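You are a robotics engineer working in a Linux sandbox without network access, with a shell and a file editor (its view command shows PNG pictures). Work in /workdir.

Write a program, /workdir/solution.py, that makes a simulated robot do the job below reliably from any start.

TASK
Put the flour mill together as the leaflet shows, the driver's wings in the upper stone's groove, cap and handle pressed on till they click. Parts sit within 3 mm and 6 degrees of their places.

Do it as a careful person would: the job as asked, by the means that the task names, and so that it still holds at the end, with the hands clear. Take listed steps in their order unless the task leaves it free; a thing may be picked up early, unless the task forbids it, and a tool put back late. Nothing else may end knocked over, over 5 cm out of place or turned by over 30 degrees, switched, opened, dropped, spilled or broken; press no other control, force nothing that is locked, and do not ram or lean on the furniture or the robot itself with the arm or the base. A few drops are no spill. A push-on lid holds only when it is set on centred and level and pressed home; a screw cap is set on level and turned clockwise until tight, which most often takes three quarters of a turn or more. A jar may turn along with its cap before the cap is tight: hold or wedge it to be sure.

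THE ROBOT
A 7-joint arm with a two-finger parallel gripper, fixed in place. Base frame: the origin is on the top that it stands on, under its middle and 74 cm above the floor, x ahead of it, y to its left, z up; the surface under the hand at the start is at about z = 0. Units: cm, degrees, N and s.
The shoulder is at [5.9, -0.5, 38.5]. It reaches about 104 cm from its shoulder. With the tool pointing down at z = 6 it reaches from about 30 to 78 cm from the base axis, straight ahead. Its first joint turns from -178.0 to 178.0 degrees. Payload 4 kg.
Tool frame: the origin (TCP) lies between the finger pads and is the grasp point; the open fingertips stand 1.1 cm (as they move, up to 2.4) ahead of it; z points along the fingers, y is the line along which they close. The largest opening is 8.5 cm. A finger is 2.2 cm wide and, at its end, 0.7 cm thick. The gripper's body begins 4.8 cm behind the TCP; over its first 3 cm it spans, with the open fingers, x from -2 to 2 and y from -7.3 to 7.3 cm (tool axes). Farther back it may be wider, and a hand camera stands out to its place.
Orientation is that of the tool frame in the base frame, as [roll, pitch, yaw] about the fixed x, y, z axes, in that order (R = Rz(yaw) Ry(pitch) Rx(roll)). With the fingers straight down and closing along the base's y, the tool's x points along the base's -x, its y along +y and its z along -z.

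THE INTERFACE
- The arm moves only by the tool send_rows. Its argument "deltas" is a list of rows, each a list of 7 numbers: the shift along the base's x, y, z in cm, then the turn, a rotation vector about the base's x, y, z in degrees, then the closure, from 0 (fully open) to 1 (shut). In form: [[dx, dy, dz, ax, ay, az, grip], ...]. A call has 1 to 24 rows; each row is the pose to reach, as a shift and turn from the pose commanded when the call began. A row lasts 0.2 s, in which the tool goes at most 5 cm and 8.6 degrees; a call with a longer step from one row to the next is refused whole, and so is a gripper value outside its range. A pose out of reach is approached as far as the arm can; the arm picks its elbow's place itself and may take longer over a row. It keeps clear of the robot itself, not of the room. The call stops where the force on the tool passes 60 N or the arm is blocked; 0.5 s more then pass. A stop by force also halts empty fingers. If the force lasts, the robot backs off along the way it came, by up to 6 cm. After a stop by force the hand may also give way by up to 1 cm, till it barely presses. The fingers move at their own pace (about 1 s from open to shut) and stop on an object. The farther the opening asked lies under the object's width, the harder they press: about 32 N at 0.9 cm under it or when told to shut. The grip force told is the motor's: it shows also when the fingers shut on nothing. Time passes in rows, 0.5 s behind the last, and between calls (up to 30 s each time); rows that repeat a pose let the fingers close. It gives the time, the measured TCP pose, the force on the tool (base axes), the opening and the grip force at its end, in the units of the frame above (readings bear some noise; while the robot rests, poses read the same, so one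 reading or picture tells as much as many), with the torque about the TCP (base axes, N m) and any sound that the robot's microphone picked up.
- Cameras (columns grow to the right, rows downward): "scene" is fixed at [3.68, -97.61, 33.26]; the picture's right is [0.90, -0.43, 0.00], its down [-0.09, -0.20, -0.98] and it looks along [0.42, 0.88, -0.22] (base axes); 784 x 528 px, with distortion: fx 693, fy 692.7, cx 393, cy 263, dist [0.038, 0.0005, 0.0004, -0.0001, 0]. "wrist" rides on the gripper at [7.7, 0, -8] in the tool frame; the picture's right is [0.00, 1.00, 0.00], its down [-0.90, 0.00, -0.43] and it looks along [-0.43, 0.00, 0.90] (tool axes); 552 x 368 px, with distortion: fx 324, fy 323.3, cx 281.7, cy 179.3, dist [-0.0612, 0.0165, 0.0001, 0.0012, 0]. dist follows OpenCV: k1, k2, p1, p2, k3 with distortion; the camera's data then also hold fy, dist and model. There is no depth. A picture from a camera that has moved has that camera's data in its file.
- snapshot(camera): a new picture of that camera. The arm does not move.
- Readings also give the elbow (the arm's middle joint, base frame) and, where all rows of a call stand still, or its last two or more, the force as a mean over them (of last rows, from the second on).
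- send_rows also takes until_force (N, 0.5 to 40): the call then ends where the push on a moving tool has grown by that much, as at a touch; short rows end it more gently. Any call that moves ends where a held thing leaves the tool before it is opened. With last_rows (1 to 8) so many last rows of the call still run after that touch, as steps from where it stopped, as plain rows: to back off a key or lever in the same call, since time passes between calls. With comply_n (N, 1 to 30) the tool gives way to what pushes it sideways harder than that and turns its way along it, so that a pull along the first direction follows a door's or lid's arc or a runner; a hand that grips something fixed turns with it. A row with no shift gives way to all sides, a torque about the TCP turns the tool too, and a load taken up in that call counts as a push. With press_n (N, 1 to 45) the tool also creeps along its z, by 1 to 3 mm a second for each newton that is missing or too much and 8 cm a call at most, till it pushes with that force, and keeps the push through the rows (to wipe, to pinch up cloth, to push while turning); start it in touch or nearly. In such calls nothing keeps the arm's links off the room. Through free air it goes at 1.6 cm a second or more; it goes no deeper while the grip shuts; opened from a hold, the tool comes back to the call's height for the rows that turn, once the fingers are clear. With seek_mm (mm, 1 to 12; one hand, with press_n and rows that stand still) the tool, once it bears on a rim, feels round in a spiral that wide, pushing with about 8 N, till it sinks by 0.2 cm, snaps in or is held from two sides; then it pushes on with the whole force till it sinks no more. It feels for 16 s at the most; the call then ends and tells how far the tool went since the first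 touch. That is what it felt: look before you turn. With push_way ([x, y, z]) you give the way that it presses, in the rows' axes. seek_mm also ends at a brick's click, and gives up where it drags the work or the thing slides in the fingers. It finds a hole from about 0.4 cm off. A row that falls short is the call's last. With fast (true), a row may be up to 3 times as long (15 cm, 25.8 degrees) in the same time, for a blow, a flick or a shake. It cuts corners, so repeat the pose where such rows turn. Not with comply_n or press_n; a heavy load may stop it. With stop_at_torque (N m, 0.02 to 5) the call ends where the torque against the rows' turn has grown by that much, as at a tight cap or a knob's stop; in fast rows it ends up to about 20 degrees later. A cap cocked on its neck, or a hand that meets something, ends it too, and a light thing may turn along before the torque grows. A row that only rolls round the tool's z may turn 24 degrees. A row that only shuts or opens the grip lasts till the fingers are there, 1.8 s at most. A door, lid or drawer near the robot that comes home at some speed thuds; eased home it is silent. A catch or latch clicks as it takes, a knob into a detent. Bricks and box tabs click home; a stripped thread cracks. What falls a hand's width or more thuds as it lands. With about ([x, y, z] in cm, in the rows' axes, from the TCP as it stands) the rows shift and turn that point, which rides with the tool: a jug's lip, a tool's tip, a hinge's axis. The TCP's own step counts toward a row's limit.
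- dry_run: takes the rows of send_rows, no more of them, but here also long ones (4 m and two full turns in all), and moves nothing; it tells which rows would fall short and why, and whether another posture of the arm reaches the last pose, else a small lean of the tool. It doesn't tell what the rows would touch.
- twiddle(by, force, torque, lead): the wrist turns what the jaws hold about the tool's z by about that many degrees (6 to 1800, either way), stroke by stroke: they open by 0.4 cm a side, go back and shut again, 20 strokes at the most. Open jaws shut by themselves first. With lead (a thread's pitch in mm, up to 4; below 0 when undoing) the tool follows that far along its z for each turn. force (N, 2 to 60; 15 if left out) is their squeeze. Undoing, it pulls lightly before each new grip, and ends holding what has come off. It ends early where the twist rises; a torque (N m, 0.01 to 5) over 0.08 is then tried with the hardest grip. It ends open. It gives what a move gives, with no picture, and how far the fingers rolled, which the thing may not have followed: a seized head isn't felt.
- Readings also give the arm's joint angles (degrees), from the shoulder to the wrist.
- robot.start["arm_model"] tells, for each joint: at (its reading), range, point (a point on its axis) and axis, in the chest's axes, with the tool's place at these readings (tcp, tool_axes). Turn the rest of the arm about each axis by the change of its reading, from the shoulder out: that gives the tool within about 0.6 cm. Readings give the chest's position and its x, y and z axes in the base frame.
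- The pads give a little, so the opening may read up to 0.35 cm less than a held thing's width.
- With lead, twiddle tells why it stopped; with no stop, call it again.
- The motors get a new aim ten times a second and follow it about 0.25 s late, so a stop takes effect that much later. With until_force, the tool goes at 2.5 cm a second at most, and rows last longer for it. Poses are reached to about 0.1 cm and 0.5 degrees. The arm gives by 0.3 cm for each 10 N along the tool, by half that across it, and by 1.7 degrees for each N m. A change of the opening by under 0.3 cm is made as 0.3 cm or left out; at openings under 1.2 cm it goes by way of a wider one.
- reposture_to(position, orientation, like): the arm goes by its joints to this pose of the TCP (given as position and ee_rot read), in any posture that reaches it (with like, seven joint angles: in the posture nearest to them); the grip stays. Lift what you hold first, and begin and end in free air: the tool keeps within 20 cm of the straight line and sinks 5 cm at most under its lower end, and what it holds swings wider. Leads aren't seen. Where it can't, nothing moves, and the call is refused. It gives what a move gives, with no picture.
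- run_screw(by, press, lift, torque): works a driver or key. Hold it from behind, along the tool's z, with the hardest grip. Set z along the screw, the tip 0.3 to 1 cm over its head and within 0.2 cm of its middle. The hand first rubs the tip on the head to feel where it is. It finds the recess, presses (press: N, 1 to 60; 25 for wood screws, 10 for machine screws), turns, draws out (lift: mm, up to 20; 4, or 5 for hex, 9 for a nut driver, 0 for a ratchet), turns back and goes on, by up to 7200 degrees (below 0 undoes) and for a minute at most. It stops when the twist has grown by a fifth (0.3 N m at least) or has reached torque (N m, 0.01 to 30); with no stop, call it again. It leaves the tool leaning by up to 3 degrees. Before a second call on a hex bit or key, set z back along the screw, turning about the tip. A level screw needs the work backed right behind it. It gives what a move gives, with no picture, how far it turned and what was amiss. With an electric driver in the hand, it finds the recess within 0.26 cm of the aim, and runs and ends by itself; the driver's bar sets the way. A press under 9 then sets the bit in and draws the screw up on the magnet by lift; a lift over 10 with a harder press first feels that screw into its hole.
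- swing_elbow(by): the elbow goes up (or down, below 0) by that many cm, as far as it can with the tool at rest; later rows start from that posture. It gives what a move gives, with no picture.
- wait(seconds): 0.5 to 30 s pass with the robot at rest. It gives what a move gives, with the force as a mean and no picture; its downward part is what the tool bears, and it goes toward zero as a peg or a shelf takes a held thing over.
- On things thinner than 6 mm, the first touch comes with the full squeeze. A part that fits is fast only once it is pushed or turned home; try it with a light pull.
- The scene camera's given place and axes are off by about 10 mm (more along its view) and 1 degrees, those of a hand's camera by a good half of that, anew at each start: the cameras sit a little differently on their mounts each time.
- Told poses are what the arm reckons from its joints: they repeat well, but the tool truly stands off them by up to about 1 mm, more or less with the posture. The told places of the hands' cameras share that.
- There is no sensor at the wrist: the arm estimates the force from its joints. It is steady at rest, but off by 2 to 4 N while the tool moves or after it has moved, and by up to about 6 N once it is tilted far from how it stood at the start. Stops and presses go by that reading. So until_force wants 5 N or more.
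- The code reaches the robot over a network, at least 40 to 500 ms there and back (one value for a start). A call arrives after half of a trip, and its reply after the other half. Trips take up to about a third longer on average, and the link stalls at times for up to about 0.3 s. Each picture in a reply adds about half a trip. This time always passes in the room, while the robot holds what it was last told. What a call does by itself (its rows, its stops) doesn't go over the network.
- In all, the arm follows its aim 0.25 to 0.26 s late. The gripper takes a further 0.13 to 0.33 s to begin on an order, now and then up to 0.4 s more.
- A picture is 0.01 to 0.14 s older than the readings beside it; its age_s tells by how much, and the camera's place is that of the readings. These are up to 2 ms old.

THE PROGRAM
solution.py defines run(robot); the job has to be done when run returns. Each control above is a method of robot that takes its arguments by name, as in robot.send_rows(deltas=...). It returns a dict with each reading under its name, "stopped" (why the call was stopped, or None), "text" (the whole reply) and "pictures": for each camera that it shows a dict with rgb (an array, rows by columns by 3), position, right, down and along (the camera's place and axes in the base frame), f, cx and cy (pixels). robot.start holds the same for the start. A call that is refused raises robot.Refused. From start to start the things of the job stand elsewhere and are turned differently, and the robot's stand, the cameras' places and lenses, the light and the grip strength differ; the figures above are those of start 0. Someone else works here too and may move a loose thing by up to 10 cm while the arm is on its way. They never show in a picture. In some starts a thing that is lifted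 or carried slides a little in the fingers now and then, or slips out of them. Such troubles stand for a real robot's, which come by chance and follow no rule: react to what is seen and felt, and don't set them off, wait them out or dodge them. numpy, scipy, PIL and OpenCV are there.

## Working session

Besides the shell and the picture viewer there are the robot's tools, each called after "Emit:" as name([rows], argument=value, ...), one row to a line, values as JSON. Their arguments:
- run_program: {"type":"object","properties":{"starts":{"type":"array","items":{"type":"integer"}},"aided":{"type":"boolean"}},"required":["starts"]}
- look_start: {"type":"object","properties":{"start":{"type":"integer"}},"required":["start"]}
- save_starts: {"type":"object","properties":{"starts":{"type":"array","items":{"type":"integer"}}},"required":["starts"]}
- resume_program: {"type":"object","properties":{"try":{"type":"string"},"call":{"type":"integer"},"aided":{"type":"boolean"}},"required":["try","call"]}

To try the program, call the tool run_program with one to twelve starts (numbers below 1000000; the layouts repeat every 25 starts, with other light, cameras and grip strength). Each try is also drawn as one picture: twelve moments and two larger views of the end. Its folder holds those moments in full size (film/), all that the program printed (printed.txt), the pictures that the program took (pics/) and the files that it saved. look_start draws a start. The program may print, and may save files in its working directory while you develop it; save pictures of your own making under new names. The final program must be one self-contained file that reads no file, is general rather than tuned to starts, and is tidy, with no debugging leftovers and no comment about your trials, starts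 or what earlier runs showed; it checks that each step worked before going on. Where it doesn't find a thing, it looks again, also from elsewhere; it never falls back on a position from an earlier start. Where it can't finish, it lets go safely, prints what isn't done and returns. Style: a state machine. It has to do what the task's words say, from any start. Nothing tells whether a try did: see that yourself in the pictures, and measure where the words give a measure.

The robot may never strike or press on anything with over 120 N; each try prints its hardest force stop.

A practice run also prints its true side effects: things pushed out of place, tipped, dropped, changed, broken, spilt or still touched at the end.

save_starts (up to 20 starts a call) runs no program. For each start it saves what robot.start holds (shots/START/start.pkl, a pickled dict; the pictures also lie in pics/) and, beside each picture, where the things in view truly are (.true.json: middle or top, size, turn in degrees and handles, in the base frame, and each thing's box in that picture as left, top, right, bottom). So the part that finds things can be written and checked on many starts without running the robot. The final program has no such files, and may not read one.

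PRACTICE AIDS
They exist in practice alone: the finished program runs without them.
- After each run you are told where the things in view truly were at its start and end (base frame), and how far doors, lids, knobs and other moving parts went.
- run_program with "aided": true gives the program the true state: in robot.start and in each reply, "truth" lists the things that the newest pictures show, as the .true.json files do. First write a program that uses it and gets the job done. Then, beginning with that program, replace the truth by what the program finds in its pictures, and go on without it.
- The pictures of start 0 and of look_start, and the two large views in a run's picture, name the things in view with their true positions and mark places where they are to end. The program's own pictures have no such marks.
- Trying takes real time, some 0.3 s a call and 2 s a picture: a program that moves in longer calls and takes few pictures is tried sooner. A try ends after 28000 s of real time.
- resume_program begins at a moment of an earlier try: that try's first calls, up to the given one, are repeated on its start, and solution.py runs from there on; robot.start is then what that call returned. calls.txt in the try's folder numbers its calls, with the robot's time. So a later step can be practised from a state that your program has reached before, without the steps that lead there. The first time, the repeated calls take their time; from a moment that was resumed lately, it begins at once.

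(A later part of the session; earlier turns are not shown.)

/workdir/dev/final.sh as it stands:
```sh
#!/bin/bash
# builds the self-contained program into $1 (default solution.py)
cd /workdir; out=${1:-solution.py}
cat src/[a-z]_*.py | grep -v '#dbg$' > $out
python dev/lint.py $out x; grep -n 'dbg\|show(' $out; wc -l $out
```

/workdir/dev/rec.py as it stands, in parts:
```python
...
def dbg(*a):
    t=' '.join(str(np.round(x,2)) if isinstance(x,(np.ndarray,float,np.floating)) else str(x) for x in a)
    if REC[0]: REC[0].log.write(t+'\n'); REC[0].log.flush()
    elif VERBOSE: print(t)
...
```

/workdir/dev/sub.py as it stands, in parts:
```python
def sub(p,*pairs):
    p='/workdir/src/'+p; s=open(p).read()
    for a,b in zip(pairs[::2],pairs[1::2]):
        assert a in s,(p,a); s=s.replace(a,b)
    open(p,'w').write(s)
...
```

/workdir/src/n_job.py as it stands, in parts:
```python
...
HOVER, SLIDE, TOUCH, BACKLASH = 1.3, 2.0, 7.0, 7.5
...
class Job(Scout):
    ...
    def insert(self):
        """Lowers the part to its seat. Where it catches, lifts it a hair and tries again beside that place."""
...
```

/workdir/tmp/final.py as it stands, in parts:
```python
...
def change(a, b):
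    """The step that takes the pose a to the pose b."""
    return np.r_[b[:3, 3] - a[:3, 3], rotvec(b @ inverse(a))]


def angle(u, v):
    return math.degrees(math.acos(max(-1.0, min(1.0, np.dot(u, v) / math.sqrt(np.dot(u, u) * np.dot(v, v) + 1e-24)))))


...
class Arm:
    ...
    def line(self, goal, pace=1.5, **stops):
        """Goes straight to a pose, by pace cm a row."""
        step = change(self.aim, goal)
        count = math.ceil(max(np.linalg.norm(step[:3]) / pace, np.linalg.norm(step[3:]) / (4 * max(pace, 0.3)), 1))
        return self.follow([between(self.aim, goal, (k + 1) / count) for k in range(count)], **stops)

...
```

```bash
cd /workdir && sed -n 1,420p src/n_job.py
```

```text
# ----------------------------------------------------------------------------
# The job, as a state machine
# ----------------------------------------------------------------------------

# seat: the part's pose in the mill's frame. entry: how far from the seat it first meets anything.
# guide: the part that it has to line up with there. bed: the part that it lines up with in the end.
# short: how far from the seat the fingers take it. snug: within that of the seat, a touch means that it is on.
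# finish: the state that brings it home once it is let go. way: the side from which it comes.
Step = namedtuple("Step", "name seat entry guide bed short snug finish way", defaults=(0.0, 0.35, "check", Z))
SPINDLE_FOOT = 4.0
SPINDLE_TIP = SPINDLE_FOOT + SPINDLE_LENGTH


def threaded(name, height, guide, bed, **more):
    return Step(name, shift(z=height), SPINDLE_TIP - height, guide, bed, **more)


STEPS = [
    Step("bed stone", shift(z=DECK), BUSH_TOP - DECK, "housing", "housing"),
    Step("runner stone", shift(z=DECK + STONE), 0.0, "housing", "housing"),
    Step("spindle", shift(z=SPINDLE_FOOT), DECK + 2 * STONE - SPINDLE_FOOT, "housing", "housing", snug=2.6),
    threaded("driver", 9.8, "spindle", "runner stone"),
    threaded("spring", 12.2, "spindle", "driver"),
    threaded("hoop", DECK, "housing", "runner stone", short=2.2, snug=4.7, finish="rock"),
    threaded("hopper", 11.0, "hoop", "housing"),
    threaded("bar", 14.9, "spindle", "hopper"),
    threaded("crank", 16.6, "spindle", "bar"),
    threaded("cap", 18.2, "spindle", "spindle", snug=0.8, finish="click"),
    Step("handle", shift(PIN_AT, 0, 17.4), PIN_TOP - 0.8, "crank", "crank", snug=0.8, finish="click"),
    Step("drawer", shift(0, FRONT, SILL), 7.8, "housing", "housing", short=2.9, snug=3.5, finish="shut", way=-Y),
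]
HOVER, SLIDE, TOUCH, BACKLASH = 1.3, 2.0, 7.0, 7.5
MOST_SETBACKS, MOST_PECKS, MOST_PUSHES, MOST_NUDGES, MOST_PARKS = 12, 24, 24, 3, 4


class Job(Scout):
    """Each state is a method that does one thing, checks it, and names the next state."""

    def __init__(self, robot):
        super().__init__(robot)
        self.step, self.done = STEPS[0], []
        self.setbacks, self.trouble, self.shunned = 0, None, []
        self.nudges, self.parks = Counter(), Counter()
        self.clicks_before, self.mill_in_doubt = 0, False
        self.grip = self.source = self.target = self.as_gripped = None
        self.parking = False
        self.turned, self.drop, self.way_out = np.eye(4), 0.0, Z

    @property
    def next_look(self):
        return "inspect" if self.step.name in self.done else "check"

    @property
    def clicked(self):
        return self.arm.clicks > self.clicks_before

    @property
    def entry(self):
        return 0.0 if self.parking else self.step.entry

    @property
    def way(self):
        return Z if self.parking else self.world.at["housing"][:3, :3] @ self.step.way

    @property
    def overreach(self):
        """By how much a stone lay farther out than the shoulder lifts it with ease."""
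        return max(stance(self.source.tool)[1] - 86, 0) * self.step.name.endswith("stone")

    def run(self, state="start"):
        while state != "end":
            dbg("==", state, self.step.name); checkpoint(self, state)  #dbg
            try:
                state = getattr(self, state)()
            except Exception as trouble:
                dbg("!! setback", state, trouble if isinstance(trouble, Setback) else "CRASH " + __import__("traceback").format_exc())  #dbg
                self.setbacks, self.trouble = self.setbacks + 1, f"{self.step.name}: {trouble}"
                state = "recover" if self.setbacks <= MOST_SETBACKS else "give_up"

    def count_setback(self):
        """Notes a setback that the state itself has an answer to."""
        self.setbacks += 1
        if self.setbacks > MOST_SETBACKS:
            raise Setback("it has been tried too often")

    def mill_frame(self, name):
        """The mill's frame as a seated part has it: moved to that part's axis at its top, and turned with it."""
        housing, part = self.world.at["housing"], PARTS[name]
        local = inverse(housing) @ self.world.at[name]
        top = apply(local, (0, 0, part.shape.corners[:, 2].max()))
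        return housing @ shift(*top[:2]) @ turn(z=wrap(heading(local[:3, 0]), part.period) if part.period else 0)

    def track(self, height):
        """The pose of the part on its way down, at a height over its seat."""
        if self.parking:
            return raised(self.target.at, height)
        step = self.step
        high = step.entry - 1.9
        low = max(high - 1.5, 0.3 * high)
        share = np.interp(height, (low, high), (0, 1)) if high > 0 else 1
        frame = between(self.mill_frame(step.bed), self.mill_frame(step.guide), share)
        return pose(self.way * height + Z * min(height / 10, 0.2) * (1 - self.way[2])) @ frame @ step.seat @ self.turned

    def height(self):
        """How far the held part is over its seat."""
        return (self.arm.tool @ self.in_hand - self.track(0))[:3, 3] @ self.way

    def on_mill(self, at):
        """Whether a part at this pose is over the place where it belongs."""
        seat = self.world.at["housing"] @ self.step.seat
        return np.linalg.norm(at[:2, 3] - seat[:2, 3]) < 2.5 and at[2, 3] > seat[2, 3] - 1.5

    def holding(self):
        return abs(self.arm.opening - self.grip.width) < max(0.25, 0.15 * self.grip.width)

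    def must_hold(self):
        if not self.holding():
            raise Setback("it is not in the fingers")

    def start(self):
        self.survey(20 * (self.setbacks % 3) - 60 * (self.setbacks % 3 == 2))
        return "locate"

    def locate(self):
        if len(self.done) >= LIMIT: return "end"  #dbg
        self.passed_over = ("housing", *self.done)
        if self.mill_in_doubt:
            self.find_mill()
        if len(self.done) == len(STEPS):
            return "inspect"
        self.step = STEPS[len(self.done)]
        name, enough = self.step.name, SURE - 0.04 if self.setbacks > 1 else FOUND
        if not (name in self.world.at and self.measure(name) > enough or self.find(name)):
            raise Setback("it is not to be seen")
        return "plan"

    def move_mill(self, to):
        """Notes a new pose of the housing. What is on it goes along."""
        move = to @ inverse(self.world.at["housing"])
        for name in ("housing", *self.done):
            self.world.at[name] = move @ self.world.at[name]

    def find_mill(self):
        before = self.world.at["housing"]
        found = self.measure("housing") > FOUND or self.find("housing")
        now, self.world.at["housing"] = self.world.at.get("housing"), before
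        if not found:
            raise Setback("the mill is not to be seen")
        self.move_mill(now if now[:3, 0] @ before[:3, 0] > 0 else now @ shift(y=-2.5) @ turn(z=180))
        self.mill_in_doubt = False

    def see_mill(self, views):
        """Makes sure that the mill still stands where it stood, give or take a little."""
        shape, views = PARTS["housing"].shape, self.screened(views, "housing")
        belief = leeway((0.1, 0.1, 0.01), (0.01, 0.01, 0.3))
        at = fit(shape, self.world.at["housing"], views, belief, (3, 2, 1.5, 1, 1))[0]
        dbg("mill", likeness(shape, at, views), err("housing", at))  #dbg
        if likeness(shape, at, views)[0] < FOUND - 0.1:
            self.find_mill()
        else:
            self.move_mill(at)

    def mill_has_moved(self, view):
        """Whether a picture that should show the housing fairly well shows it gone from its place."""
        shape, at, views = PARTS["housing"].shape, self.world.at["housing"], self.screened([view], "housing")
        return view.open_to(apply(at, shape.specks)).mean() > 0.22 and not stays(shape, at, views, 10.0, 0.14)

    def plan(self):
        step, self.parking = self.step, False
        self.drop = 0.0 if self.on_mill(self.world.at[step.name]) else step.short
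        goal = pose(self.way * self.drop) @ self.world.at["housing"] @ step.seat
        move = plan_move(self.world, step.name, goal, step.entry * self.way[2] + HOVER, self.shunned)
        if move is None:
            return "make_room"
        self.grip, self.source, self.target, self.parking = move
        self.parks[step.name] += self.parking
        if self.parking and self.parks[step.name] > MOST_PARKS:
            self.shunned.append(self.grip)
            self.count_setback()
        self.turned, self.drop = (np.eye(4), 0.0) if self.parking else (inverse(goal) @ self.target.at, self.drop)
        dbg("plan", self.grip.cost, self.grip.tool[:3, 3], self.source.cost, stance(self.source.tool), self.source.opening, self.target.cost, stance(self.target.tool), self.target.opening, self.parking)  #dbg
        return "pick"

    def make_room(self):
        """Where no grip will do, looks at the loose parts next to the wanted one, and sets one of them aside."""
        world, wanted = self.world, self.step.name
        self.count_setback()

        def distance(step):
            shape = PARTS[step.name].shape
            return cloud_gap(world.at[step.name], shape.bounds, apply(world.at[wanted], PARTS[wanted].shape.cloud), 9)

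        loose = [step for step in STEPS if step.name in world.at and step.name not in (wanted, "spindle", *self.done)]
        for step in sorted((step for step in loose if distance(step) < 4), key=distance):
            before = distance(step)
            if self.measure(step.name) < FOUND:
                del world.at[step.name]
            if step.name not in world.at or distance(step) > before + 0.5:
                return "plan"
            move = plan_aside(world, step.name)
            if move:
                self.grip, self.source, self.target, self.parking = move
                self.step, self.turned, self.drop = step, np.eye(4), 0.0
                return "pick"
        return "locate"

    def grasp(self, above):
        """Comes down on the part from a height, if it is still where it was seen, and closes the fingers on it."""
        name, arm, grip = self.step.name, self.arm, self.grip
        shape, at, up = PARTS[name].shape, self.source.at, self.source.way
        self.way_out = up
        self.go(within_reach(pose(up * above) @ self.source.tool))
        arm.open_to(self.source.opening)
        views = self.screened([self.snap()], name)
        at = fit(shape, at, views, leeway((0.1, 0.1, 0.04), (0.3, 0.3, 1)), (3, 2, 1.5, 1, 1))[0]
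        dbg("before pick", likeness(shape, at, views), change(self.source.at, at)); show("pick", views, shape, at)  #dbg
        if name not in self.done and not stays(shape, at, views, 10.0, 0.22):
            raise Setback("it has moved")
        tool = at @ grip.tool
        if not (arm.line(pose(up * 3) @ tool, 1.0, until_force=12) and arm.line(tool, 0.3, until_force=9)):
            if apart(arm.tool, tool) > 0.45:
                self.shunned.append(grip)
                raise Setback("the fingers met something")
        arm.open_to(0)
        off = apply(inverse(arm.tool), tool[:3, 3])
        dbg("gripped", arm.opening, grip.width, off)  #dbg
        if not self.holding():
            self.shunned.append(grip)
            raise Setback("the fingers did not close on it")
        self.held, self.way_out = name, way_up(tool)
        self.in_hand = self.as_gripped = shift(off[0], 0, off[2]) @ inverse(grip.tool)

    def pick(self):
        at = self.source.at
        clear = self.entry + HOVER + SLIDE - (at[2, 3] - self.track(0)[2, 3]) if self.on_mill(at) else 0.0
        self.grasp(max(5.0, clear))
        self.clicks_before = self.arm.clicks
        if self.overreach:
            inward = unit((SHOULDER_AT - at[:3, 3]) * (1, 1, 0))
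            self.arm.move_by(Z * 6 + inward * self.overreach, 0.12)
        else:
            self.arm.move_by(way_up(self.source.tool) * max(clear, 6.0 if self.held == "spindle" else 3.5), 0.6)
        if not self.holding():
            self.shunned.append(self.grip)
            raise Setback("it did not come up with the fingers")
        return "carry"

    def see_held(self, earlier=()):
        """Finds how the part sits between the pads, from a new picture and earlier ones. Gives the picture."""
        part, view = PARTS[self.held], self.snap()
        self.must_hold()
        views = [each.taken_from(view.tool) for each in earlier] + self.screened([view], self.held)
        at = find_held(part, view.tool @ self.in_hand, self.grip, views)
        dbg("held", likeness(part.shape, at, views)[0], change(view.tool @ self.in_hand @ pose(self.grip.centre), at @ pose(self.grip.centre)), err(self.held, at)); show("held", views[-1:], part.shape, at)  #dbg
        self.in_hand = inverse(view.tool) @ at
        return view

    def see_guide(self, views):
        """Sets the place of the guide right, by the pictures that also show the held part."""
        name, world = self.step.guide, self.world
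        shape, before = PARTS[name].shape, world.at[name]
        if name == "spindle":
            self.see_spindle(views, 0.3)
        else:
            belief = leeway((0.08, 0.08, 0.02), (0.05, 0.05, 0.3))
            world.at[name] = fit(shape, before, self.screened(views, name), belief, (3, 2, 1.5, 1, 1))[0]
        dbg("guide", likeness(shape, world.at[name], views), change(before @ shift(z=shape.corners[:, 2].max()), world.at[name] @ shift(z=shape.corners[:, 2].max())), err(name, world.at[name])); show("guide", views[-1:], shape, world.at[name])  #dbg

    def see_spindle(self, views, lean):
        """Finds how the seated spindle leans and is turned."""
        shape, at = PARTS["spindle"].shape, self.world.at["spindle"]
        views, belief = self.screened(views, "spindle"), leeway((0.02, 0.02, 0.03), (lean, lean, 3 * lean))
        starts = [nudged(at, np.r_[0, 0, 0, step]) for step in lattice(1.5 * lean, 1.0)]
        fits = [fit(shape, start, views, belief, (3, 2, 1.5, 1, 1), STILL[0], at)[0] for start in starts]
        self.world.at["spindle"] = max(fits, key=lambda at: likeness(shape, at, views)[0])

    def carry(self):
        self.go(within_reach(raised(self.track(self.entry + HOVER), SLIDE) @ inverse(self.in_hand)), 3.0)
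        return "align"

    def align(self):
        views = [self.see_held()]
        if not (self.parking or self.setbacks) and self.mill_has_moved(views[0]):
            return "put_back"
        for _ in range(3):
            self.arm.line(self.track(self.entry + HOVER) @ inverse(self.in_hand), 0.5)
            before = self.in_hand
            views = [views[-1], self.see_held(views[-1:])]
            if apart(before, self.in_hand) < 0.3:
                break
        if not self.parking:
            self.see_guide(views)
        self.arm.line(self.track(self.entry + 0.7) @ inverse(self.in_hand), 0.3, until_force=TOUCH)
        return "insert"

    def descend(self, down_to, aside):
        """Lowers the held part along its track, a little aside of it, till it touches. False if it did."""
        start = self.height()
        heights = np.linspace(start, down_to, 2 + int(abs(start - down_to) / 0.14))[1:]
        fading = np.clip((heights + 1) / start, 0, 1) if start > 1 else np.ones(len(heights))
        poses = [nudged(self.track(height), aside * share) for height, share in zip(heights, fading)]
        free = self.arm.follow([at @ inverse(self.in_hand) for at in poses], until_force=TOUCH)
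        dbg("  descend", free, self.height(), aside, self.arm.force, self.arm.clicks)  #dbg
        self.must_hold()
        return free

    def feel_for_seat(self, aside):
        """Lowers the held part till it touches, even if it has not slid in the fingers as it seemed to."""
        tool = self.arm.tool
        slid = max((tool @ self.as_gripped - tool @ self.in_hand)[:3, 3] @ self.way, 0)
        if self.descend(-1.0 - slid, aside):
            self.see_held()
            if self.height() < -0.7 and not self.parking:
                raise Setback("it finds nothing to rest on")
        elif self.height() < -0.35:
            self.in_hand = inverse(self.arm.tool) @ pose(-self.way * self.height()) @ self.arm.tool @ self.in_hand

    def rub(self):
        """Slides and turns the caught part to and fro under a light push, so that it can drop in."""
        at, phases = self.track(self.height() - 0.15), np.linspace(0, 2 * math.pi, 72)
        across = self.mill_frame(self.step.bed)[:3, 1]
        self.arm.follow([nudged(at, np.r_[across * 0.18 * math.sin(phase), Z * 2.5 * math.sin(6 * phase)])
                         @ inverse(self.in_hand) for phase in phases], until_force=15)

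    def insert(self):
        """Lowers the part to its seat. Where it catches, lifts it a hair and tries again beside that place."""
        aside, pecks, caught, snug = np.zeros(6), 0, math.inf, 0.35 if self.parking else self.step.snug
        for _ in range(MOST_PECKS):
            if self.drop:
                self.descend(self.drop, aside)
            else:
                self.feel_for_seat(aside)
            if self.height() < max(snug, self.drop + 0.2):
                return "release"
            if self.height() < caught - 0.4:
                pecks = 0
            if pecks % 8 == 0:
                self.see_held()
                if self.height() < snug or self.parking:
                    return "release"
            caught, pecks = self.height(), pecks + 1
            if self.held == "driver" and caught < 1.1 and pecks % 2:
                aside = np.zeros(6)
                self.rub()
                continue
            spread = (0.12 if caught > self.entry - 0.5 or self.held == "spindle" else 0.06) * math.sqrt(pecks)
            aside = np.r_[apply(swing(Z, self.way) @ turn(z=137.5 * pecks), (spread, 0, 0)),
                          Z * (0, 1, -1)[pecks % 3] * min(pecks / 2, 5) * max(self.way[2], 0.2)]
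            self.arm.move_by(self.way * 0.35, 0.35)
            self.arm.line(nudged(self.track(caught + 0.35), aside) @ inverse(self.in_hand), 0.3)
        if caught < min(SLIDE, self.entry - 1.0):
            self.descend(-1.0, np.zeros(6))
            return "release"
        raise Setback("it does not go in")

    def let_go(self):
        arm, name = self.arm, self.held
        self.world.at[name] = arm.tool @ self.in_hand
        arm.open_to(self.target.opening)
        self.held = None
        self.way_out = self.target.way
        arm.move_by(self.way_out * max(5.0, self.entry * self.way[2] + 1.0), 0.8)
        arm.open_to(FULL_OPENING)

    def release(self):
        self.let_go()
        return "locate" if self.parking else self.step.finish

    def put_back(self):
        """Frees the hand, so as to look for the mill afresh."""
        self.target, self.parking, self.drop, self.mill_in_doubt = self.source, True, 0.0, True
        self.count_setback()
        return "carry"

    def proud(self):
        """How far from its seat the part is thought to be."""
        return (self.world.at[self.step.name] - self.track(0))[:3, 3] @ self.way

    def best_pushers(self, choices, opening):
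        """Of several sets of tool poses, given in the frame of the seated part, the set that suits the arm best."""
        home, cloud, spin = self.track(0), self.world.cloud(self.step.name), self.arm.stance()[5]

        def cost(tool):
            cramped = max(1.0 - self.world.room(tool, opening, cloud), 0)
            return effort(tool) + 10 * cramped + abs(stance(tool)[5] - spin) / 200

        return min(([home @ each for each in choice] for choice in choices), key=lambda tools: sum(map(cost, tools)))

    def rock(self):
        """Works the snug hoop down over the stones, with the open fingertips on one side and the other in turn."""
        arm, on_rim = self.arm, shift(3.5, 0, 5.4) @ turn(y=25) @ shift(-1.1, 0, fingertip(FULL_OPENING))
        tools = self.best_pushers([[turn(z=yaw + side) @ on_rim @ turn(z=side + spin) @ DOWN for side in (0, 180)]
                                   for yaw in range(0, 180, 15) for spin in (0, 180)], FULL_OPENING)
        sides, gains, lead = [self.proud()] * 2, [1.0, 1.0], 1.0
        for k in range(MOST_PUSHES):
            side = k % 2
            self.go(raised(tools[side], max(sides) + 1.4))
            arm.line(raised(tools[side], max(min(sides) - lead, -1.1)), 0.3, until_force=36)
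            height = (arm.tool - tools[side])[2, 3]
            dbg("  rock", height, arm.force)  #dbg
            gains[side], sides[side] = sides[side] - height, height
            lead += 0.2 * (gains[side] < 0.4)
            arm.move_by(Z * 2.5, 0.8)
            self.world.at["hoop"] = self.track(max(*sides, 0))
            if height < -0.5 or max(gains) < 0.15 and (max(sides) < 0.2 or lead > 2.2):
                break
        return "check"

    def level(self):
        """Presses a cocked hoop down at the highest point of its rim, with the shut fingertips."""
        arm, at = self.arm, inverse(self.track(0)) @ self.world.at["hoop"]
        uphill = unit(Z - at[:3, 2] * at[2, 2])
        x, y, z = apply(at, (0, 0, 5.4)) + 5.6 * uphill
        on_rim = shift(x, y, 5.4) @ turn(z=heading(uphill)) @ shift(0.35, 0, fingertip(0))
        tool, = self.best_pushers([[on_rim @ turn(z=side) @ DOWN] for side in (0, 180)], 0)
        arm.open_to(0)
        self.go(raised(tool, z - 4.0))
        arm.line(raised(tool, max(z - 8.0, -0.5)), 0.2, until_force=36)
```

```bash
cd /workdir && sed -n 420,680p src/n_job.py
```

```text
        arm.line(raised(tool, max(z - 8.0, -0.5)), 0.2, until_force=36)
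        dbg("  level", z - 5.4, (arm.tool - tool)[2, 3], arm.force)  #dbg
        arm.move_by(Z * 6, 0.8)
        arm.open_to(FULL_OPENING)
        return "check"

    def click(self):
        """Presses the part home with the shut fingertips, harder each time, till it clicks."""
        arm, top = self.arm, PARTS[self.step.name].shape.corners[:, 2].max()
        tool, = self.best_pushers([[shift(z=top + fingertip(0)) @ turn(z=yaw) @ DOWN] for yaw in range(0, 360, 15)], 0)
        arm.open_to(0)
        self.go(raised(tool, self.proud() + 1.4))
        arm.line(raised(tool, -1.0), 0.2, until_force=TOUCH)
        dbg("  touch", (arm.tool - tool)[2, 3], arm.force, arm.clicks)  #dbg
        for force in (9, 13, 17, 21, 26, 31, 38, 45):
            if not self.clicked:
                arm.follow([arm.aim] * 6, press_n=force)
                dbg("  press", force, (arm.tool - tool)[2, 3], arm.force, arm.clicks)  #dbg
        self.world.at[self.step.name] = self.track(max((arm.tool - tool)[2, 3], 0))
        arm.move_by(Z * 5, 0.8)
        arm.open_to(FULL_OPENING)
        return "check"

    def shut(self):
        """Pushes the drawer in by its knob, with the side of the shut fingers."""
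        arm = self.arm
        tool, = self.best_pushers([[shift(0, -3.4, 0.7) @ turn(x=lean) @ turn(z=yaw) @ DOWN @ shift(z=-fingertip(0))]
                                   for lean in (0, 10, 20) for yaw in (-90, 90)], 0)
        arm.open_to(0)
        self.go(pose(self.way * (self.proud() + 1.6)) @ tool)
        arm.line(pose(self.way * -0.8) @ tool, 0.2, until_force=TOUCH)
        dbg("  touch", (arm.tool - tool)[:3, 3] @ self.way, arm.force, arm.clicks)  #dbg
        self.world.at["drawer"] = self.track(max((arm.tool - tool)[:3, 3] @ self.way, 0))
        arm.move_by(self.way * 2, 0.8)
        arm.move_by(Z * 6)
        arm.open_to(FULL_OPENING)
        return self.next_look

    def see_placed(self, views, left_at):
        """The best match for a part that may be home, or stuck on its way there, or cocked: likeness and pose."""
        shape, moves = PARTS[self.step.name].shape, lattice(0.6, 0.15)

        def best_fit(poses, starts):
            guesses = []
            for at in poses:
                scores = likeness(shape, at, views, moves, 0.1)
                guesses.append((scores.max(), pose(moves[scores.argmax()]) @ at))
            fits = [fit(shape, at, views, leeway(0.3, 3), (3, 2, 2, 1.5, 1.5, 1, 1))[0]
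                    for at in starts + [at for _, at in leading(guesses, 3)]]
            return max(((likeness(shape, at, views)[0], at) for at in fits), key=score_of)

        level = best_fit(map(self.track, np.arange(0, self.entry + 1, 0.4)), [left_at, self.track(0)])
        if self.step.finish != "rock" or level[0] > 0.4 and apart(level[1], self.track(0)) < 0.3:
            return level
        cocked = best_fit([nudged(self.track(height), np.r_[0, 0, 0, tip], apply(self.track(0), (0, 0, 3.4)))
                           for tip in lattice(3.2, 1.0) * 6
                           for height in np.arange(np.linalg.norm(tip) / 12, self.step.snug, 0.4)], [])
        return cocked if cocked[0] > level[0] + 0.02 else level

    def see_runner(self, views):
        """Finds where the hoop has shoved the runner stone."""
        shape = PARTS["runner stone"].shape
        at = best_turn(shape, self.world.at["runner stone"], views, 20)
        self.world.at["runner stone"] = fit(shape, at, views, leeway((0.3, 0.3, 0.03), (0.2, 0.2, 3)))[0]
        dbg("runner", self.off_axis("runner stone") @ self.world.at["housing"][:3, :2], self.off_axis("hoop") @ self.world.at["housing"][:3, :2], self.groove_turn(), err("runner stone", self.world.at["runner stone"]))  #dbg

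    def check(self):
        """Looks whether the part sits in its place."""
        name, world = self.step.name, self.world
        shape, left_at = PARTS[name].shape, world.at[name]
        world.at[name] = self.track(0)
        centre = apply(world.at[name], shape.middle)
        if "spindle" in self.done + [name] and name != "drawer":
            centre = (centre + apply(world.at["spindle"], (0, 0, SPINDLE_LENGTH))) / 2
        views = self.look(centre, 22, 38, 3, name)
        self.see_mill(views)
        score, at = self.see_placed(self.screened(views, name), left_at)
        world.at[name] = at
        if "spindle" in self.done + [name]:
            self.see_spindle(views, 1.0)
            dbg("spindle", change(np.eye(4), inverse(world.at["housing"]) @ world.at["spindle"]), err("spindle", world.at["spindle"]))  #dbg
        if name == "hoop" and self.misfit(self.step)[1] < 0.35:
            self.see_runner(self.screened(views, "runner stone"))
        dbg("check", score, self.misfit(self.step), err(name, at)); show("check", views, shape, at, [(PARTS["spindle"].shape, world.at["spindle"])])  #dbg
        if score < FOUND - 0.08:
            self.count_setback()
            world.at[name] = left_at
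            if not self.find(name):
                world.at[name] = left_at
                raise Setback("it is not to be seen")
            return "plan"
        return self.verdict()

    def verdict(self):
        """Says how to go on from where the part was just seen."""
        step = self.step
        aside, height = self.misfit(step)
        if step.finish == "click":
            home = self.clicked
        else:
            home = height < 0.35 and aside < (0.2 if step.finish == "shut" else 1.3)
        if not home:
            self.count_setback()
            beside = np.linalg.norm((self.track(self.proud()) - self.world.at[step.name])[:3, 3])
            if step.finish == "check" or beside > 1.2 + (step.finish == "rock") or self.proud() > step.snug:
                return "plan"
            return "level" if step.finish == "rock" and angle(self.world.at["hoop"][:3, 2], Z) > 4 else step.finish
        if step.name == "runner stone" and self.wants_nudge(step):
            return "straighten"
        if step.name == "hoop" and self.wants_grind():
            return "grind"
        self.done.append(step.name)
        self.setbacks, self.shunned = 0, []
        self.world.pile = DECK + STONE * min(len(self.done), 2)
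        return "locate"

    def true_place(self, step, at):
        """Of the poses in which a part is in its place, the nearest to a pose."""
        seat, period = self.world.at["housing"] @ step.seat, PARTS[step.name].period
        yaw = heading((inverse(seat) @ at)[:3, 0])
        return seat @ turn(z=yaw - wrap(yaw, period) if period else yaw)

    def misfit(self, step):
        """How far any point of a part is beside its place, and how far above or below."""
        at, corners = self.world.at[step.name], PARTS[step.name].shape.corners
        off = apply(at, corners) - apply(self.true_place(step, at), corners)
        return np.array([np.linalg.norm(off[:, :2], axis=1).max(), np.abs(off[:, 2]).max()])

    def wants_nudge(self, step):
        return self.misfit(step)[0] > 0.22 and self.nudges[step.name] < MOST_NUDGES

    def straighten(self):
        """Pinches a part that is on but out of true, and slides it to its place."""
        step, world = self.step, self.world
        self.nudges[step.name] += 1
        site = Site(world, PARTS[step.name], world.at[step.name], world.cloud(step.name))
        _, self.grip, self.source, self.target = best_move(site, site, self.shunned)
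        if self.grip is None:
            return self.next_look
        dbg("plan", self.grip.cost, self.grip.tool[:3, 3], self.source.cost, stance(self.source.tool), self.source.opening)  #dbg
        self.grasp(5.0)
        self.see_held()
        at = self.arm.tool @ self.in_hand
        move = change(at, self.true_place(step, at)) * (1, 1, 0, 0, 0, 1)
        self.arm.line(nudged(self.arm.tool, move, at[:3, 3]), 0.1, until_force=TOUCH)
        dbg("nudged", move, self.arm.force, self.arm.stopped)  #dbg
        self.let_go()
        return self.next_look

    def off_axis(self, name):
        return (apply(self.world.at[name], PARTS[name].shape.middle) - self.world.at["housing"][:3, 3]) * (1, 1, 0)

    def groove_turn(self):
        return wrap(heading((inverse(self.world.at["housing"]) @ self.world.at["runner stone"])[:3, 0]), 180)

    def wants_grind(self):
        off = max(np.linalg.norm(self.off_axis(name)) for name in ("hoop", "runner stone"))
        return (off > 0.19 or abs(self.groove_turn()) > 3) and self.nudges["spindle"] < MOST_NUDGES

    def grind(self):
        """Sets the runner stone true by the spindle; the hoop goes along. The driver can only shove the stone
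        across its groove, so the stone gets a quarter turn, then the shove, and is turned back."""
        arm, askew = self.arm, self.groove_turn()
        self.nudges["spindle"] += 1
        foot = self.world.at["housing"] @ shift(z=SPINDLE_FOOT)
        lean = np.clip(4.0 * self.off_axis("runner stone") @ foot[:3, 0], -1.9, 1.9)
        path = [(0, askew), (lean, askew), (lean, 95), (-lean, 95), (-lean, -BACKLASH),
                (-lean, 0), (0, 0)]
        side = min(range(0, 360, 90), key=lambda side: abs(stance(foot @ turn(z=side + 45) @ DOWN)[5]))
        tools = [foot @ turn(y=tip) @ shift(z=SHOULDER) @ turn(z=side + yaw) @ DOWN for tip, yaw in path]
        arm.open_to(3.0)
        self.go(raised(tools[0], 5.0))
        if arm.line(tools[0], 0.4, until_force=9):
            arm.open_to(0)
            for tool in tools[1:]:
                free = arm.line(tool, 0.15 if angle(tool[:3, 0], arm.aim[:3, 0]) < 20 else 0.7, until_force=15)
                dbg("  grind", free, arm.force, change(tool, arm.tool))  #dbg
            arm.open_to(3.0)
        arm.move_by(Z * 5, 0.8)
        arm.open_to(FULL_OPENING)
        return "check"

    def inspect(self):
        """Looks the whole mill over, and has what is out of true set right."""
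        world, steps = self.world, {step.name: step for step in STEPS}
        views = self.look(apply(world.at["housing"], (1.5, -1.5, 13)), 27, 35, 3)
        views += self.look(apply(world.at["housing"], (0, FRONT, 6)), 26, 40, 1, "drawer")
        self.see_mill(views)
        astray = []
        for name in ("hoop", "hopper", "bar", "crank", "cap", "handle", "drawer"):
            shape, seen = PARTS[name].shape, self.screened(views, name)
            at = self.mill_frame("crank") @ steps[name].seat if name in ("cap", "handle") else world.at[name]
            at = best_turn(shape, at, seen, 12) if name in ("bar", "crank") else at
            world.at[name] = fit(shape, at, seen, leeway(0.3, (1, 1, 3)), (3, 2, 2, 1.5, 1.5, 1, 1))[0]
            dbg("inspect", name, likeness(shape, world.at[name], seen), self.misfit(steps[name]), err(name, world.at[name]))  #dbg
            if self.misfit(steps[name]).max() > 0.5 or likeness(shape, world.at[name], seen)[0] < 0.12:
                astray.append(name)
        show("inspect", views, PARTS["hopper"].shape + PARTS["housing"].shape.moved(shift(z=-11)), world.at["hopper"], [(PARTS[n].shape, world.at[n]) for n in ("bar", "crank", "cap", "handle", "drawer")])  #dbg
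        for name, state in (("bar", "straighten"), ("cap", "straighten"), ("handle", "straighten"), ("drawer", "shut")):
            if self.wants_nudge(steps[name]):
                self.step = steps[name]
                self.nudges[name] += state == "shut"
                return state
        print("Not quite in place: " + ", ".join(astray) if astray else "The mill is put together.")
        return "end"

    def lift_clear(self):
        """Takes the held part back out the way it went in."""
        if self.way[2] < 0.5 and self.height() < self.entry + 0.5:
            self.arm.line(self.track(self.entry + HOVER) @ inverse(self.in_hand), 0.6, until_force=15)
        self.arm.move_by(Z * np.clip(self.entry + HOVER + SLIDE - self.height(), 2, 16), 0.6, until_force=15)

    def back_off(self):
        """Gets the empty fingers clear of whatever they were at."""
        arm = self.arm
        if self.grip and arm.opening < FULL_OPENING - 0.5:
            arm.open_to(max(arm.opening, min(self.grip.width + 0.8, FULL_OPENING)))
            arm.move_by(self.way_out * 6, 0.8, until_force=15)
        arm.open_to(FULL_OPENING)

    def recover(self):
        """Gets the hand clear after a setback, and goes on from what it has or has not in its fingers."""
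        if self.world.unseen_below:
            return "start"
        at = self.arm.tool @ self.in_hand if self.held else None
        if self.held and self.holding():
            if not self.parking and self.on_mill(at) and -0.7 < self.height() < self.step.snug:
                return "release"
            self.lift_clear()
            go_on = self.parking or self.setbacks % 2 or self.on_mill(self.source.at) or self.overreach
            return "carry" if go_on else "put_back"
        self.held = None
        self.back_off()
        if at is None:
            at = self.world.at.get(self.step.name)
        else:
            self.world.at[self.step.name] = raised(at, self.world.ledge(at[None, :3, 3])[0] - at[2, 3])
        return "check" if at is not None and self.on_mill(at) and self.step.name not in self.done else "locate"

    def give_up(self):
        """Sets down what it holds, gets clear, and tells what is left."""
        with suppress(Exception):
            if self.held and self.holding():
                with suppress(Setback):
                    self.lift_clear()
                    self.go(raised(self.source.at, self.entry + HOVER) @ inverse(self.in_hand), 3.0)
                self.arm.move_by(Z * (1 - self.arm.tool[2, 3]), 0.4, until_force=TOUCH)
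                self.let_go()
            self.back_off()
        left = ", ".join(step.name for step in STEPS[len(self.done):]) or "the last look over the mill"
        print(f"Not done: {left} ({self.trouble}).")
        return "end"


def run(robot):
    return dev_run(robot)  #dbg
    Job(robot).run()
```

```bash
cd /workdir && cat dev/rec.py && cat dev/sm.sh dev/lg.sh && tail -5 solution.py
```

```text
import pickle, time, os
TN={'housing':'flour mill housing','bed stone':'bed stone','runner stone':'runner stone','hoop':'wooden hoop','hopper':'hopper','driver':'winged driver','bar':'bearing bar','crank':'mill crank','cap':'spindle cap','handle':'crank handle','spring':'short spring','spindle':'spindle','drawer':'flour drawer','leaflet':'flour mill leaflet','board1':'hopper board','board2':'millstone board'}
class Rec:
    """dev proxy: logs calls, keeps pictures with readings"""
    def __init__(s,robot,n=0):
        s._r=robot; s.start=robot.start; s.Refused=robot.Refused; s.n=n; s.last=robot.start; s.log=open('log.txt','w'); s.tag=''; s.truth={t['name']:t for t in robot.start.get('truth',None) or []}; s.pic=None; s.wall={}
    def __getattr__(s,name):
        f=getattr(s._r,name)
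        def call(**kw):
            t0=time.time(); o=f(**kw); s.n+=1; s.wall[name]=s.wall.get(name,0)+time.time()-t0
            for t in o.get('truth',[]) or []: s.truth[t['name']]=t
            if name=='snapshot':
                d={k:v for k,v in s.last.items() if k not in('pictures','truth','text')}; d['pictures']=o['pictures']; d['truth']=o.get('truth'); d['tag']=s.tag
                pickle.dump(d,open(f's{s.n:04d}.pkl','wb')); s.pic=s.n
                s.log.write(f'  [{s.n}] snap\n')
            elif name!='dry_run':
                s.last=o; extra=[l for l in o['text'].split('\n') if l.split(':')[0] not in ('t','position','ee_rot','contact_force','wrist_torque','grip_width','grasp_force','joint angles','elbow','chest position','chest axes',"joints allow a turn about the tool's z of")]
                kk=' '.join(f"{k}={np.round(v,2).tolist()}" if k!='deltas' else f"{len(v)}x{np.round(v[-1],2).tolist()}".replace(' ','') for k,v in kw.items())
                s.log.write(f"  [{s.n}] {name if name!='send_rows' else ''} {kk} p={o['position']} F={o['contact_force']} w={o['grip_width']} q={[round(a) for a in o['joint angles']]} {o['stopped'] or ''} {extra or ''}\n".replace(', ',','))
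            s.log.flush()
            return o
        return call
REC=[None]; VERBOSE=False
np.set_printoptions(precision=2,suppress=True,linewidth=200)
def dbg(*a):
    t=' '.join(str(np.round(x,2)) if isinstance(x,(np.ndarray,float,np.floating)) else str(x) for x in a)
    if REC[0]: REC[0].log.write(t+'\n'); REC[0].log.flush()
    elif VERBOSE: print(t)
def err(n,at):
    if at is None: return 'none'
    c=apply(at,PARTS[n].shape.middle); s=f"at {c.round(2)} yaw {heading(at[:3,0]):.1f} tilt {angle(at[:3,2],Z):.1f}"
    T=REC[0].truth if REC[0] else {}
    ts=[T[TN[k]] for k in ([n] if n!='board' else ['board1','board2']) if TN[k] in T]
    if ts:
        t=min(ts,key=lambda t:np.linalg.norm(c-t['centre'])); d=c-t['centre']; p=PARTS[n].period
        if n=='board': d[2]=0
        s+=f" ERR {d.round(2)} y{wrap(heading(at[:3,0])-t['yaw'],p) if p else 0:.1f} t{angle(at[:3,2],Z)-t['tilt']:.0f}"+(' ***' if np.linalg.norm(d)>0.6 else '')
    return s
def draw(v,items,f=1.0,crop=None,size=330):
    im=np.clip(v.rgb[:,:,::-1],0,255).astype(np.uint8); P=[v.pixels(outline(sh,at,v,4)[0]) for sh,at in items]
    if crop is not None:
        px=np.clip(v.pixels(apply(items[crop][1],items[crop][0].corners)),0,v.size); lo=px.min(0);hi=px.max(0); c=(lo+hi)/2; h=min(max(hi-lo)/2+20,260); s=size/(2*h)
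        M=np.array([[s,0,size/2-s*c[0]],[0,s,size/2-s*c[1]]]); im=cv2.warpAffine(im,M,(size,size),flags=cv2.INTER_CUBIC)
    else:
        M=np.array([[f,0,(f-1)/2],[0,f,(f-1)/2]]); im=np.ascontiguousarray(cv2.resize(im,None,fx=f,fy=f,interpolation=cv2.INTER_CUBIC))
    for i,px in enumerate(P):
        for p in px@M[:,:2].T+M[:,2]: cv2.circle(im,tuple(np.round(p*16).astype(int)),11,[(0,255,0),(255,0,255),(255,255,0),(255,0,0)][i%4],-1,cv2.LINE_AA,4)
    return im
def show(tag,views,shape,at,more=()):
    if not REC[0] or at is None: return
    for k,v in enumerate(views):
        im=draw(v,[(shape,at),*more],crop=0,size=400); cv2.putText(im,f'{REC[0].n} {tag}',(3,14),0,0.5,(0,255,255),1); cv2.imwrite(f'o{REC[0].n:04d}_{tag.replace(" ","_")}_{k}.jpg',im)
def checkpoint(job,state):
    REC[0].log.write(f"  [time] {time.strftime('%T')} cpu {time.process_time():.0f} sim {REC[0].last['t']:.0f} "+' '.join(f'{k} {v:.0f}' for k,v in REC[0].wall.items())+'\n')
    d={k:v for k,v in job.__dict__.items() if k not in('arm','world')}
    for k,v in d.items():
        if isinstance(v,tuple) and hasattr(v,'_fields'): d[k]=('NT',type(v).__name__,tuple(v))
    d['shunned']=[]
    w={k:v for k,v in job.world.__dict__.items() if k!='shapes'}; a={k:v for k,v in job.arm.__dict__.items() if k!='robot'}
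    pickle.dump((state,d,w,a,REC[0].truth),open(f'ck{REC[0].n:04d}.pkl','wb'))
def resume(robot):
    state,d,w,a,T=pickle.load(open(f'/workdir/runs/{RESUME[0]}/ck{RESUME[1]:04d}.pkl','rb')); robot.n=RESUME[1]; robot.truth={**T,**robot.truth}
    robot.start={**robot.start,'pictures':{'wrist':dict(position=X,right=X,down=Y,along=Z)}}
    job=Job(robot); job.world.__dict__.update(w); job.arm.__dict__.update(a); job.arm.robot=robot
    for k,v in d.items(): setattr(job,k,globals()[v[1]](*v[2]) if isinstance(v,tuple) and len(v)==3 and v[0]=='NT' else v)
    if 'step' not in d: job.step=STEPS[len(job.done)]
    if 'experiment' in globals(): return experiment(job,state)
    job.run(RESUME[2] if len(RESUME)>2 else state)
def dev_run(robot):
    import traceback
    robot=REC[0]=Rec(robot)
    try:
        if RESUME: resume(robot)
        elif 'dev_main' in globals(): dev_main(robot)
        else: Job(robot).run()
    except Exception as e:
        dbg('!! CRASH',traceback.format_exc()); print('CRASH',repr(e)[:80])
#!/bin/bash
# usage: sm.sh RUN : setbacks and oddities per start
for d in $(ls -d /workdir/runs/$1* | sort -V); do
  f=$d/log.txt; echo "#### $(basename $d): $(tail -1 $d/printed.txt | cut -c1-50) | $(grep '\[time' $f | tail -1 | cut -c10-)"
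  awk '/^== /{st=$2; p=$0; sub(/^== [a-z_]* /,"",p)} /^!!/{sub(/!! setback /,""); print "  "p": "substr($0,1,70)} /\*\*\*/{print "  "substr($0,1,24)"... far from truth"} /^plan.*True$/{print "  "p": parks"} /descend/{n[p]++} /^== straighten/{print "  nudge "p} /^== put_back/{print "  put_back "p} END{s=""; for(k in n) if(n[k]>2) s=s" "k":"n[k]; if(s) print "  pecks"s}' $f | grep -v 'seek leaflet\|seek housing' | uniq -c | sed 's,^ *1 ,,' | head -14
done
#!/bin/bash
# usage: lg.sh RUN [pattern-from] : short log
f=/workdir/runs/$1/log.txt; [ -f $f ] || f=$(ls -d /workdir/runs/$1*|head -1)/log.txt
sed -n "/${2:-.}/,\$p" $f | grep -v '^  \[' | grep -v '^go' | grep -v '^== \(carry\|align\|release\|check\|pick\|plan\)' | sed 's/  */ /g; s/\[ /[/g; s/ \]/]/g' | cut -c1-170
        else: Job(robot).run()
    except Exception as e:
        dbg('!! CRASH',traceback.format_exc()); print('CRASH',repr(e)[:80])
LIMIT=99
RESUME=None
```

```bash
cd /workdir && python - <<'E'
import sys; sys.path.insert(0,'dev')
from sub import sub
sub('src/n_job.py',
'''        path = [(0, askew), (lean, askew), (lean, 95), (-lean, 95), (-lean, -BACKLASH),
                (-lean, 0), (0, 0)]
''','''        path = [(0, askew), (lean, askew), (lean, 95), (-lean, 95), (-lean, -BACKLASH), (-lean, 0), (0, 0)]
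''',
'''                free = arm.line(tool, 0.15 if angle(tool[:3, 0], arm.aim[:3, 0]) < 20 else 0.7, until_force=15)
                dbg("  grind", free, arm.force, change(tool, arm.tool))  #dbg
''','''                arm.line(tool, 0.15 if angle(tool[:3, 0], arm.aim[:3, 0]) < 20 else 0.7, until_force=15)
                dbg("  grind", arm.stopped, arm.force, change(tool, arm.tool))  #dbg
''')
E
dev/build.sh 99 && rm -rf tmp/src_044 && cp -r src tmp/src_044 && dev/final.sh tmp/final.py && awk 'length>120' tmp/final.py | wc -l
```

```text
lint done
unused: []
unused local grind {'free'}
long lines: []
lint done
2390 tmp/final.py
0Traceback (most recent call last):
  File "<stdin>", line 3, in <module>
  File "/workdir/dev/sub.py", line 2, in sub
    p='/workdir/src/'+p; s=open(p).read()
                           ~~~~^^^
FileNotFoundError: [Errno 2] No such file or directory: '/workdir/src/src/n_job.py'
```

```bash
cd /workdir && python - <<'E'
import sys; sys.path.insert(0,'dev')
from sub import sub
sub('n_job.py',
'''        path = [(0, askew), (lean, askew), (lean, 95), (-lean, 95), (-lean, -BACKLASH),
                (-lean, 0), (0, 0)]
''','''        path = [(0, askew), (lean, askew), (lean, 95), (-lean, 95), (-lean, -BACKLASH), (-lean, 0), (0, 0)]
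''',
'''                free = arm.line(tool, 0.15 if angle(tool[:3, 0], arm.aim[:3, 0]) < 20 else 0.7, until_force=15)
                dbg("  grind", free, arm.force, change(tool, arm.tool))  #dbg
''','''                arm.line(tool, 0.15 if angle(tool[:3, 0], arm.aim[:3, 0]) < 20 else 0.7, until_force=15)
                dbg("  grind", arm.stopped, arm.force, change(tool, arm.tool))  #dbg
''')
E
dev/build.sh 99 && rm -rf tmp/src_044 && cp -r src tmp/src_044 && dev/final.sh tmp/final.py && awk 'length>120' tmp/final.py | wc -l; cat src/j_arm.py; df -h /workdir | tail -1
```

```text
lint done
unused: []
long lines: []
lint done
2389 tmp/final.py
0


# ----------------------------------------------------------------------------
# The arm
# ----------------------------------------------------------------------------

def camera_pose(picture):
    return pose(picture["position"], Rotation.from_matrix(
        np.c_[picture["right"], picture["down"], picture["along"]]).as_matrix())


class Arm:
    """Moves the robot. It keeps the latest readings, and the aim: the pose last commanded."""

    def __init__(self, robot):
        self.robot = robot
        self.clicks, self.stuck = 0, False
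        self.note(robot.start)
        self.aim = self.tool
        self.closure = 0.0
        self.told_mount = inverse(self.tool) @ camera_pose(robot.start["pictures"]["wrist"])

    def note(self, reply):
        self.tool = pose(reply["position"], Rotation.from_euler("xyz", reply["ee_rot"], degrees=True).as_matrix())
        self.opening = reply["grip_width"]
        self.force = np.array(reply["contact_force"], float)
        self.joints = reply["joint angles"]
        self.elbow = np.array(reply["elbow"], float)
        self.stopped = reply.get("stopped")
        self.clicks += any(line.startswith("heard") and ("snap" in line or "click" in line)
                           for line in reply.get("text", "").splitlines())

    def stance(self):
        now = stance(self.aim)
        now[5] += 360 * round((self.joints[6] - now[5]) / 360)
        return now

    def follow(self, poses, **stops):
        """Goes through the poses, a row each. False if something stopped it."""
        rows = []
        for before, after in zip([self.aim] + poses, poses):
            step = change(before, after)
            count = math.ceil(max(np.linalg.norm(step[:3]) / 4.8, np.linalg.norm(step[3:]) / 8.2, 1))
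            rows += [between(before, after, (k + 1) / count) for k in range(count)]
        for first in range(0, len(rows), 24):
            origin, batch = self.aim, rows[first:first + 24]
            self.note(self.robot.send_rows(deltas=[[*map(float, change(origin, row)), self.closure] for row in batch],
                                           **stops))
            self.aim = batch[-1]
            if self.stopped and "on the row's line" in self.stopped:
                passed = [between(a, b, k / 8) for a, b in zip([origin] + batch, batch) for k in range(9)]
                self.aim = min(passed, key=lambda aim: apart(aim, self.tool))
            elif self.stopped or "press_n" in stops or "comply_n" in stops:
                self.aim = self.tool
            elif apart(self.aim, self.tool) > 2.0:
                self.aim, self.stopped, self.stuck = self.tool, "it fell short", True
            if self.stopped:
                return False
        return True

    def line(self, goal, pace=1.5, **stops):
        """Goes straight to a pose, by pace cm a row."""
        step = change(self.aim, goal)
        count = math.ceil(max(np.linalg.norm(step[:3]) / pace, np.linalg.norm(step[3:]) / (4 * max(pace, 0.3)), 1))
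        return self.follow([between(self.aim, goal, (k + 1) / count) for k in range(count)], **stops)

    def move_by(self, offset, pace=1.5, **stops):
        return self.line(within_reach(pose(offset) @ self.aim), pace, **stops)

    def lift_elbow(self, anyway):
        """The elbow drifts aside as the arm moves about; this brings it back on top."""
        sunk = (elbow_for(self.aim) - self.elbow)[2]
        if sunk > 1.5 or anyway:
            with suppress(self.robot.Refused):
                self.note(self.robot.swing_elbow(by=float(max(sunk, 0) + 0.6)))

    def tangled(self):
        """Whether the joints have drifted far from the posture that the plans reckon with."""
        return self.joints[5] < 0 or abs(self.joints[4]) > 150 or abs(self.joints[0] - stance(self.aim)[0]) > 80

    def reposture(self, goal):
        """Goes to a pose by the joints, into the posture that the plans reckon with."""
        angles = Rotation.from_matrix(goal[:3, :3]).as_euler("xyz", degrees=True)
        self.note(self.robot.reposture_to(position=goal[:3, 3].tolist(), orientation=angles.tolist(),
                                          like=joints_for(goal).tolist()))
        self.aim, self.stuck = self.tool, False

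    def open_to(self, opening):
        self.closure = float(np.clip(1 - opening / FULL_OPENING, 0, 1))
        self.follow([self.aim] * 3)

    def picture(self):
        """A picture from the hand, at rest in free air, where the aim can be set right by the readings."""
        self.note(self.robot.wait(seconds=0.5))
        picture = self.robot.snapshot(camera="wrist")["pictures"]["wrist"]
        self.tool = camera_pose(picture) @ inverse(self.told_mount)
        self.aim = between(self.aim, self.tool, 0.5 if apart(self.aim, self.tool) < 0.3 else 1.0)
        return picture
/dev/vda        252G   12G   70G  15% /
```

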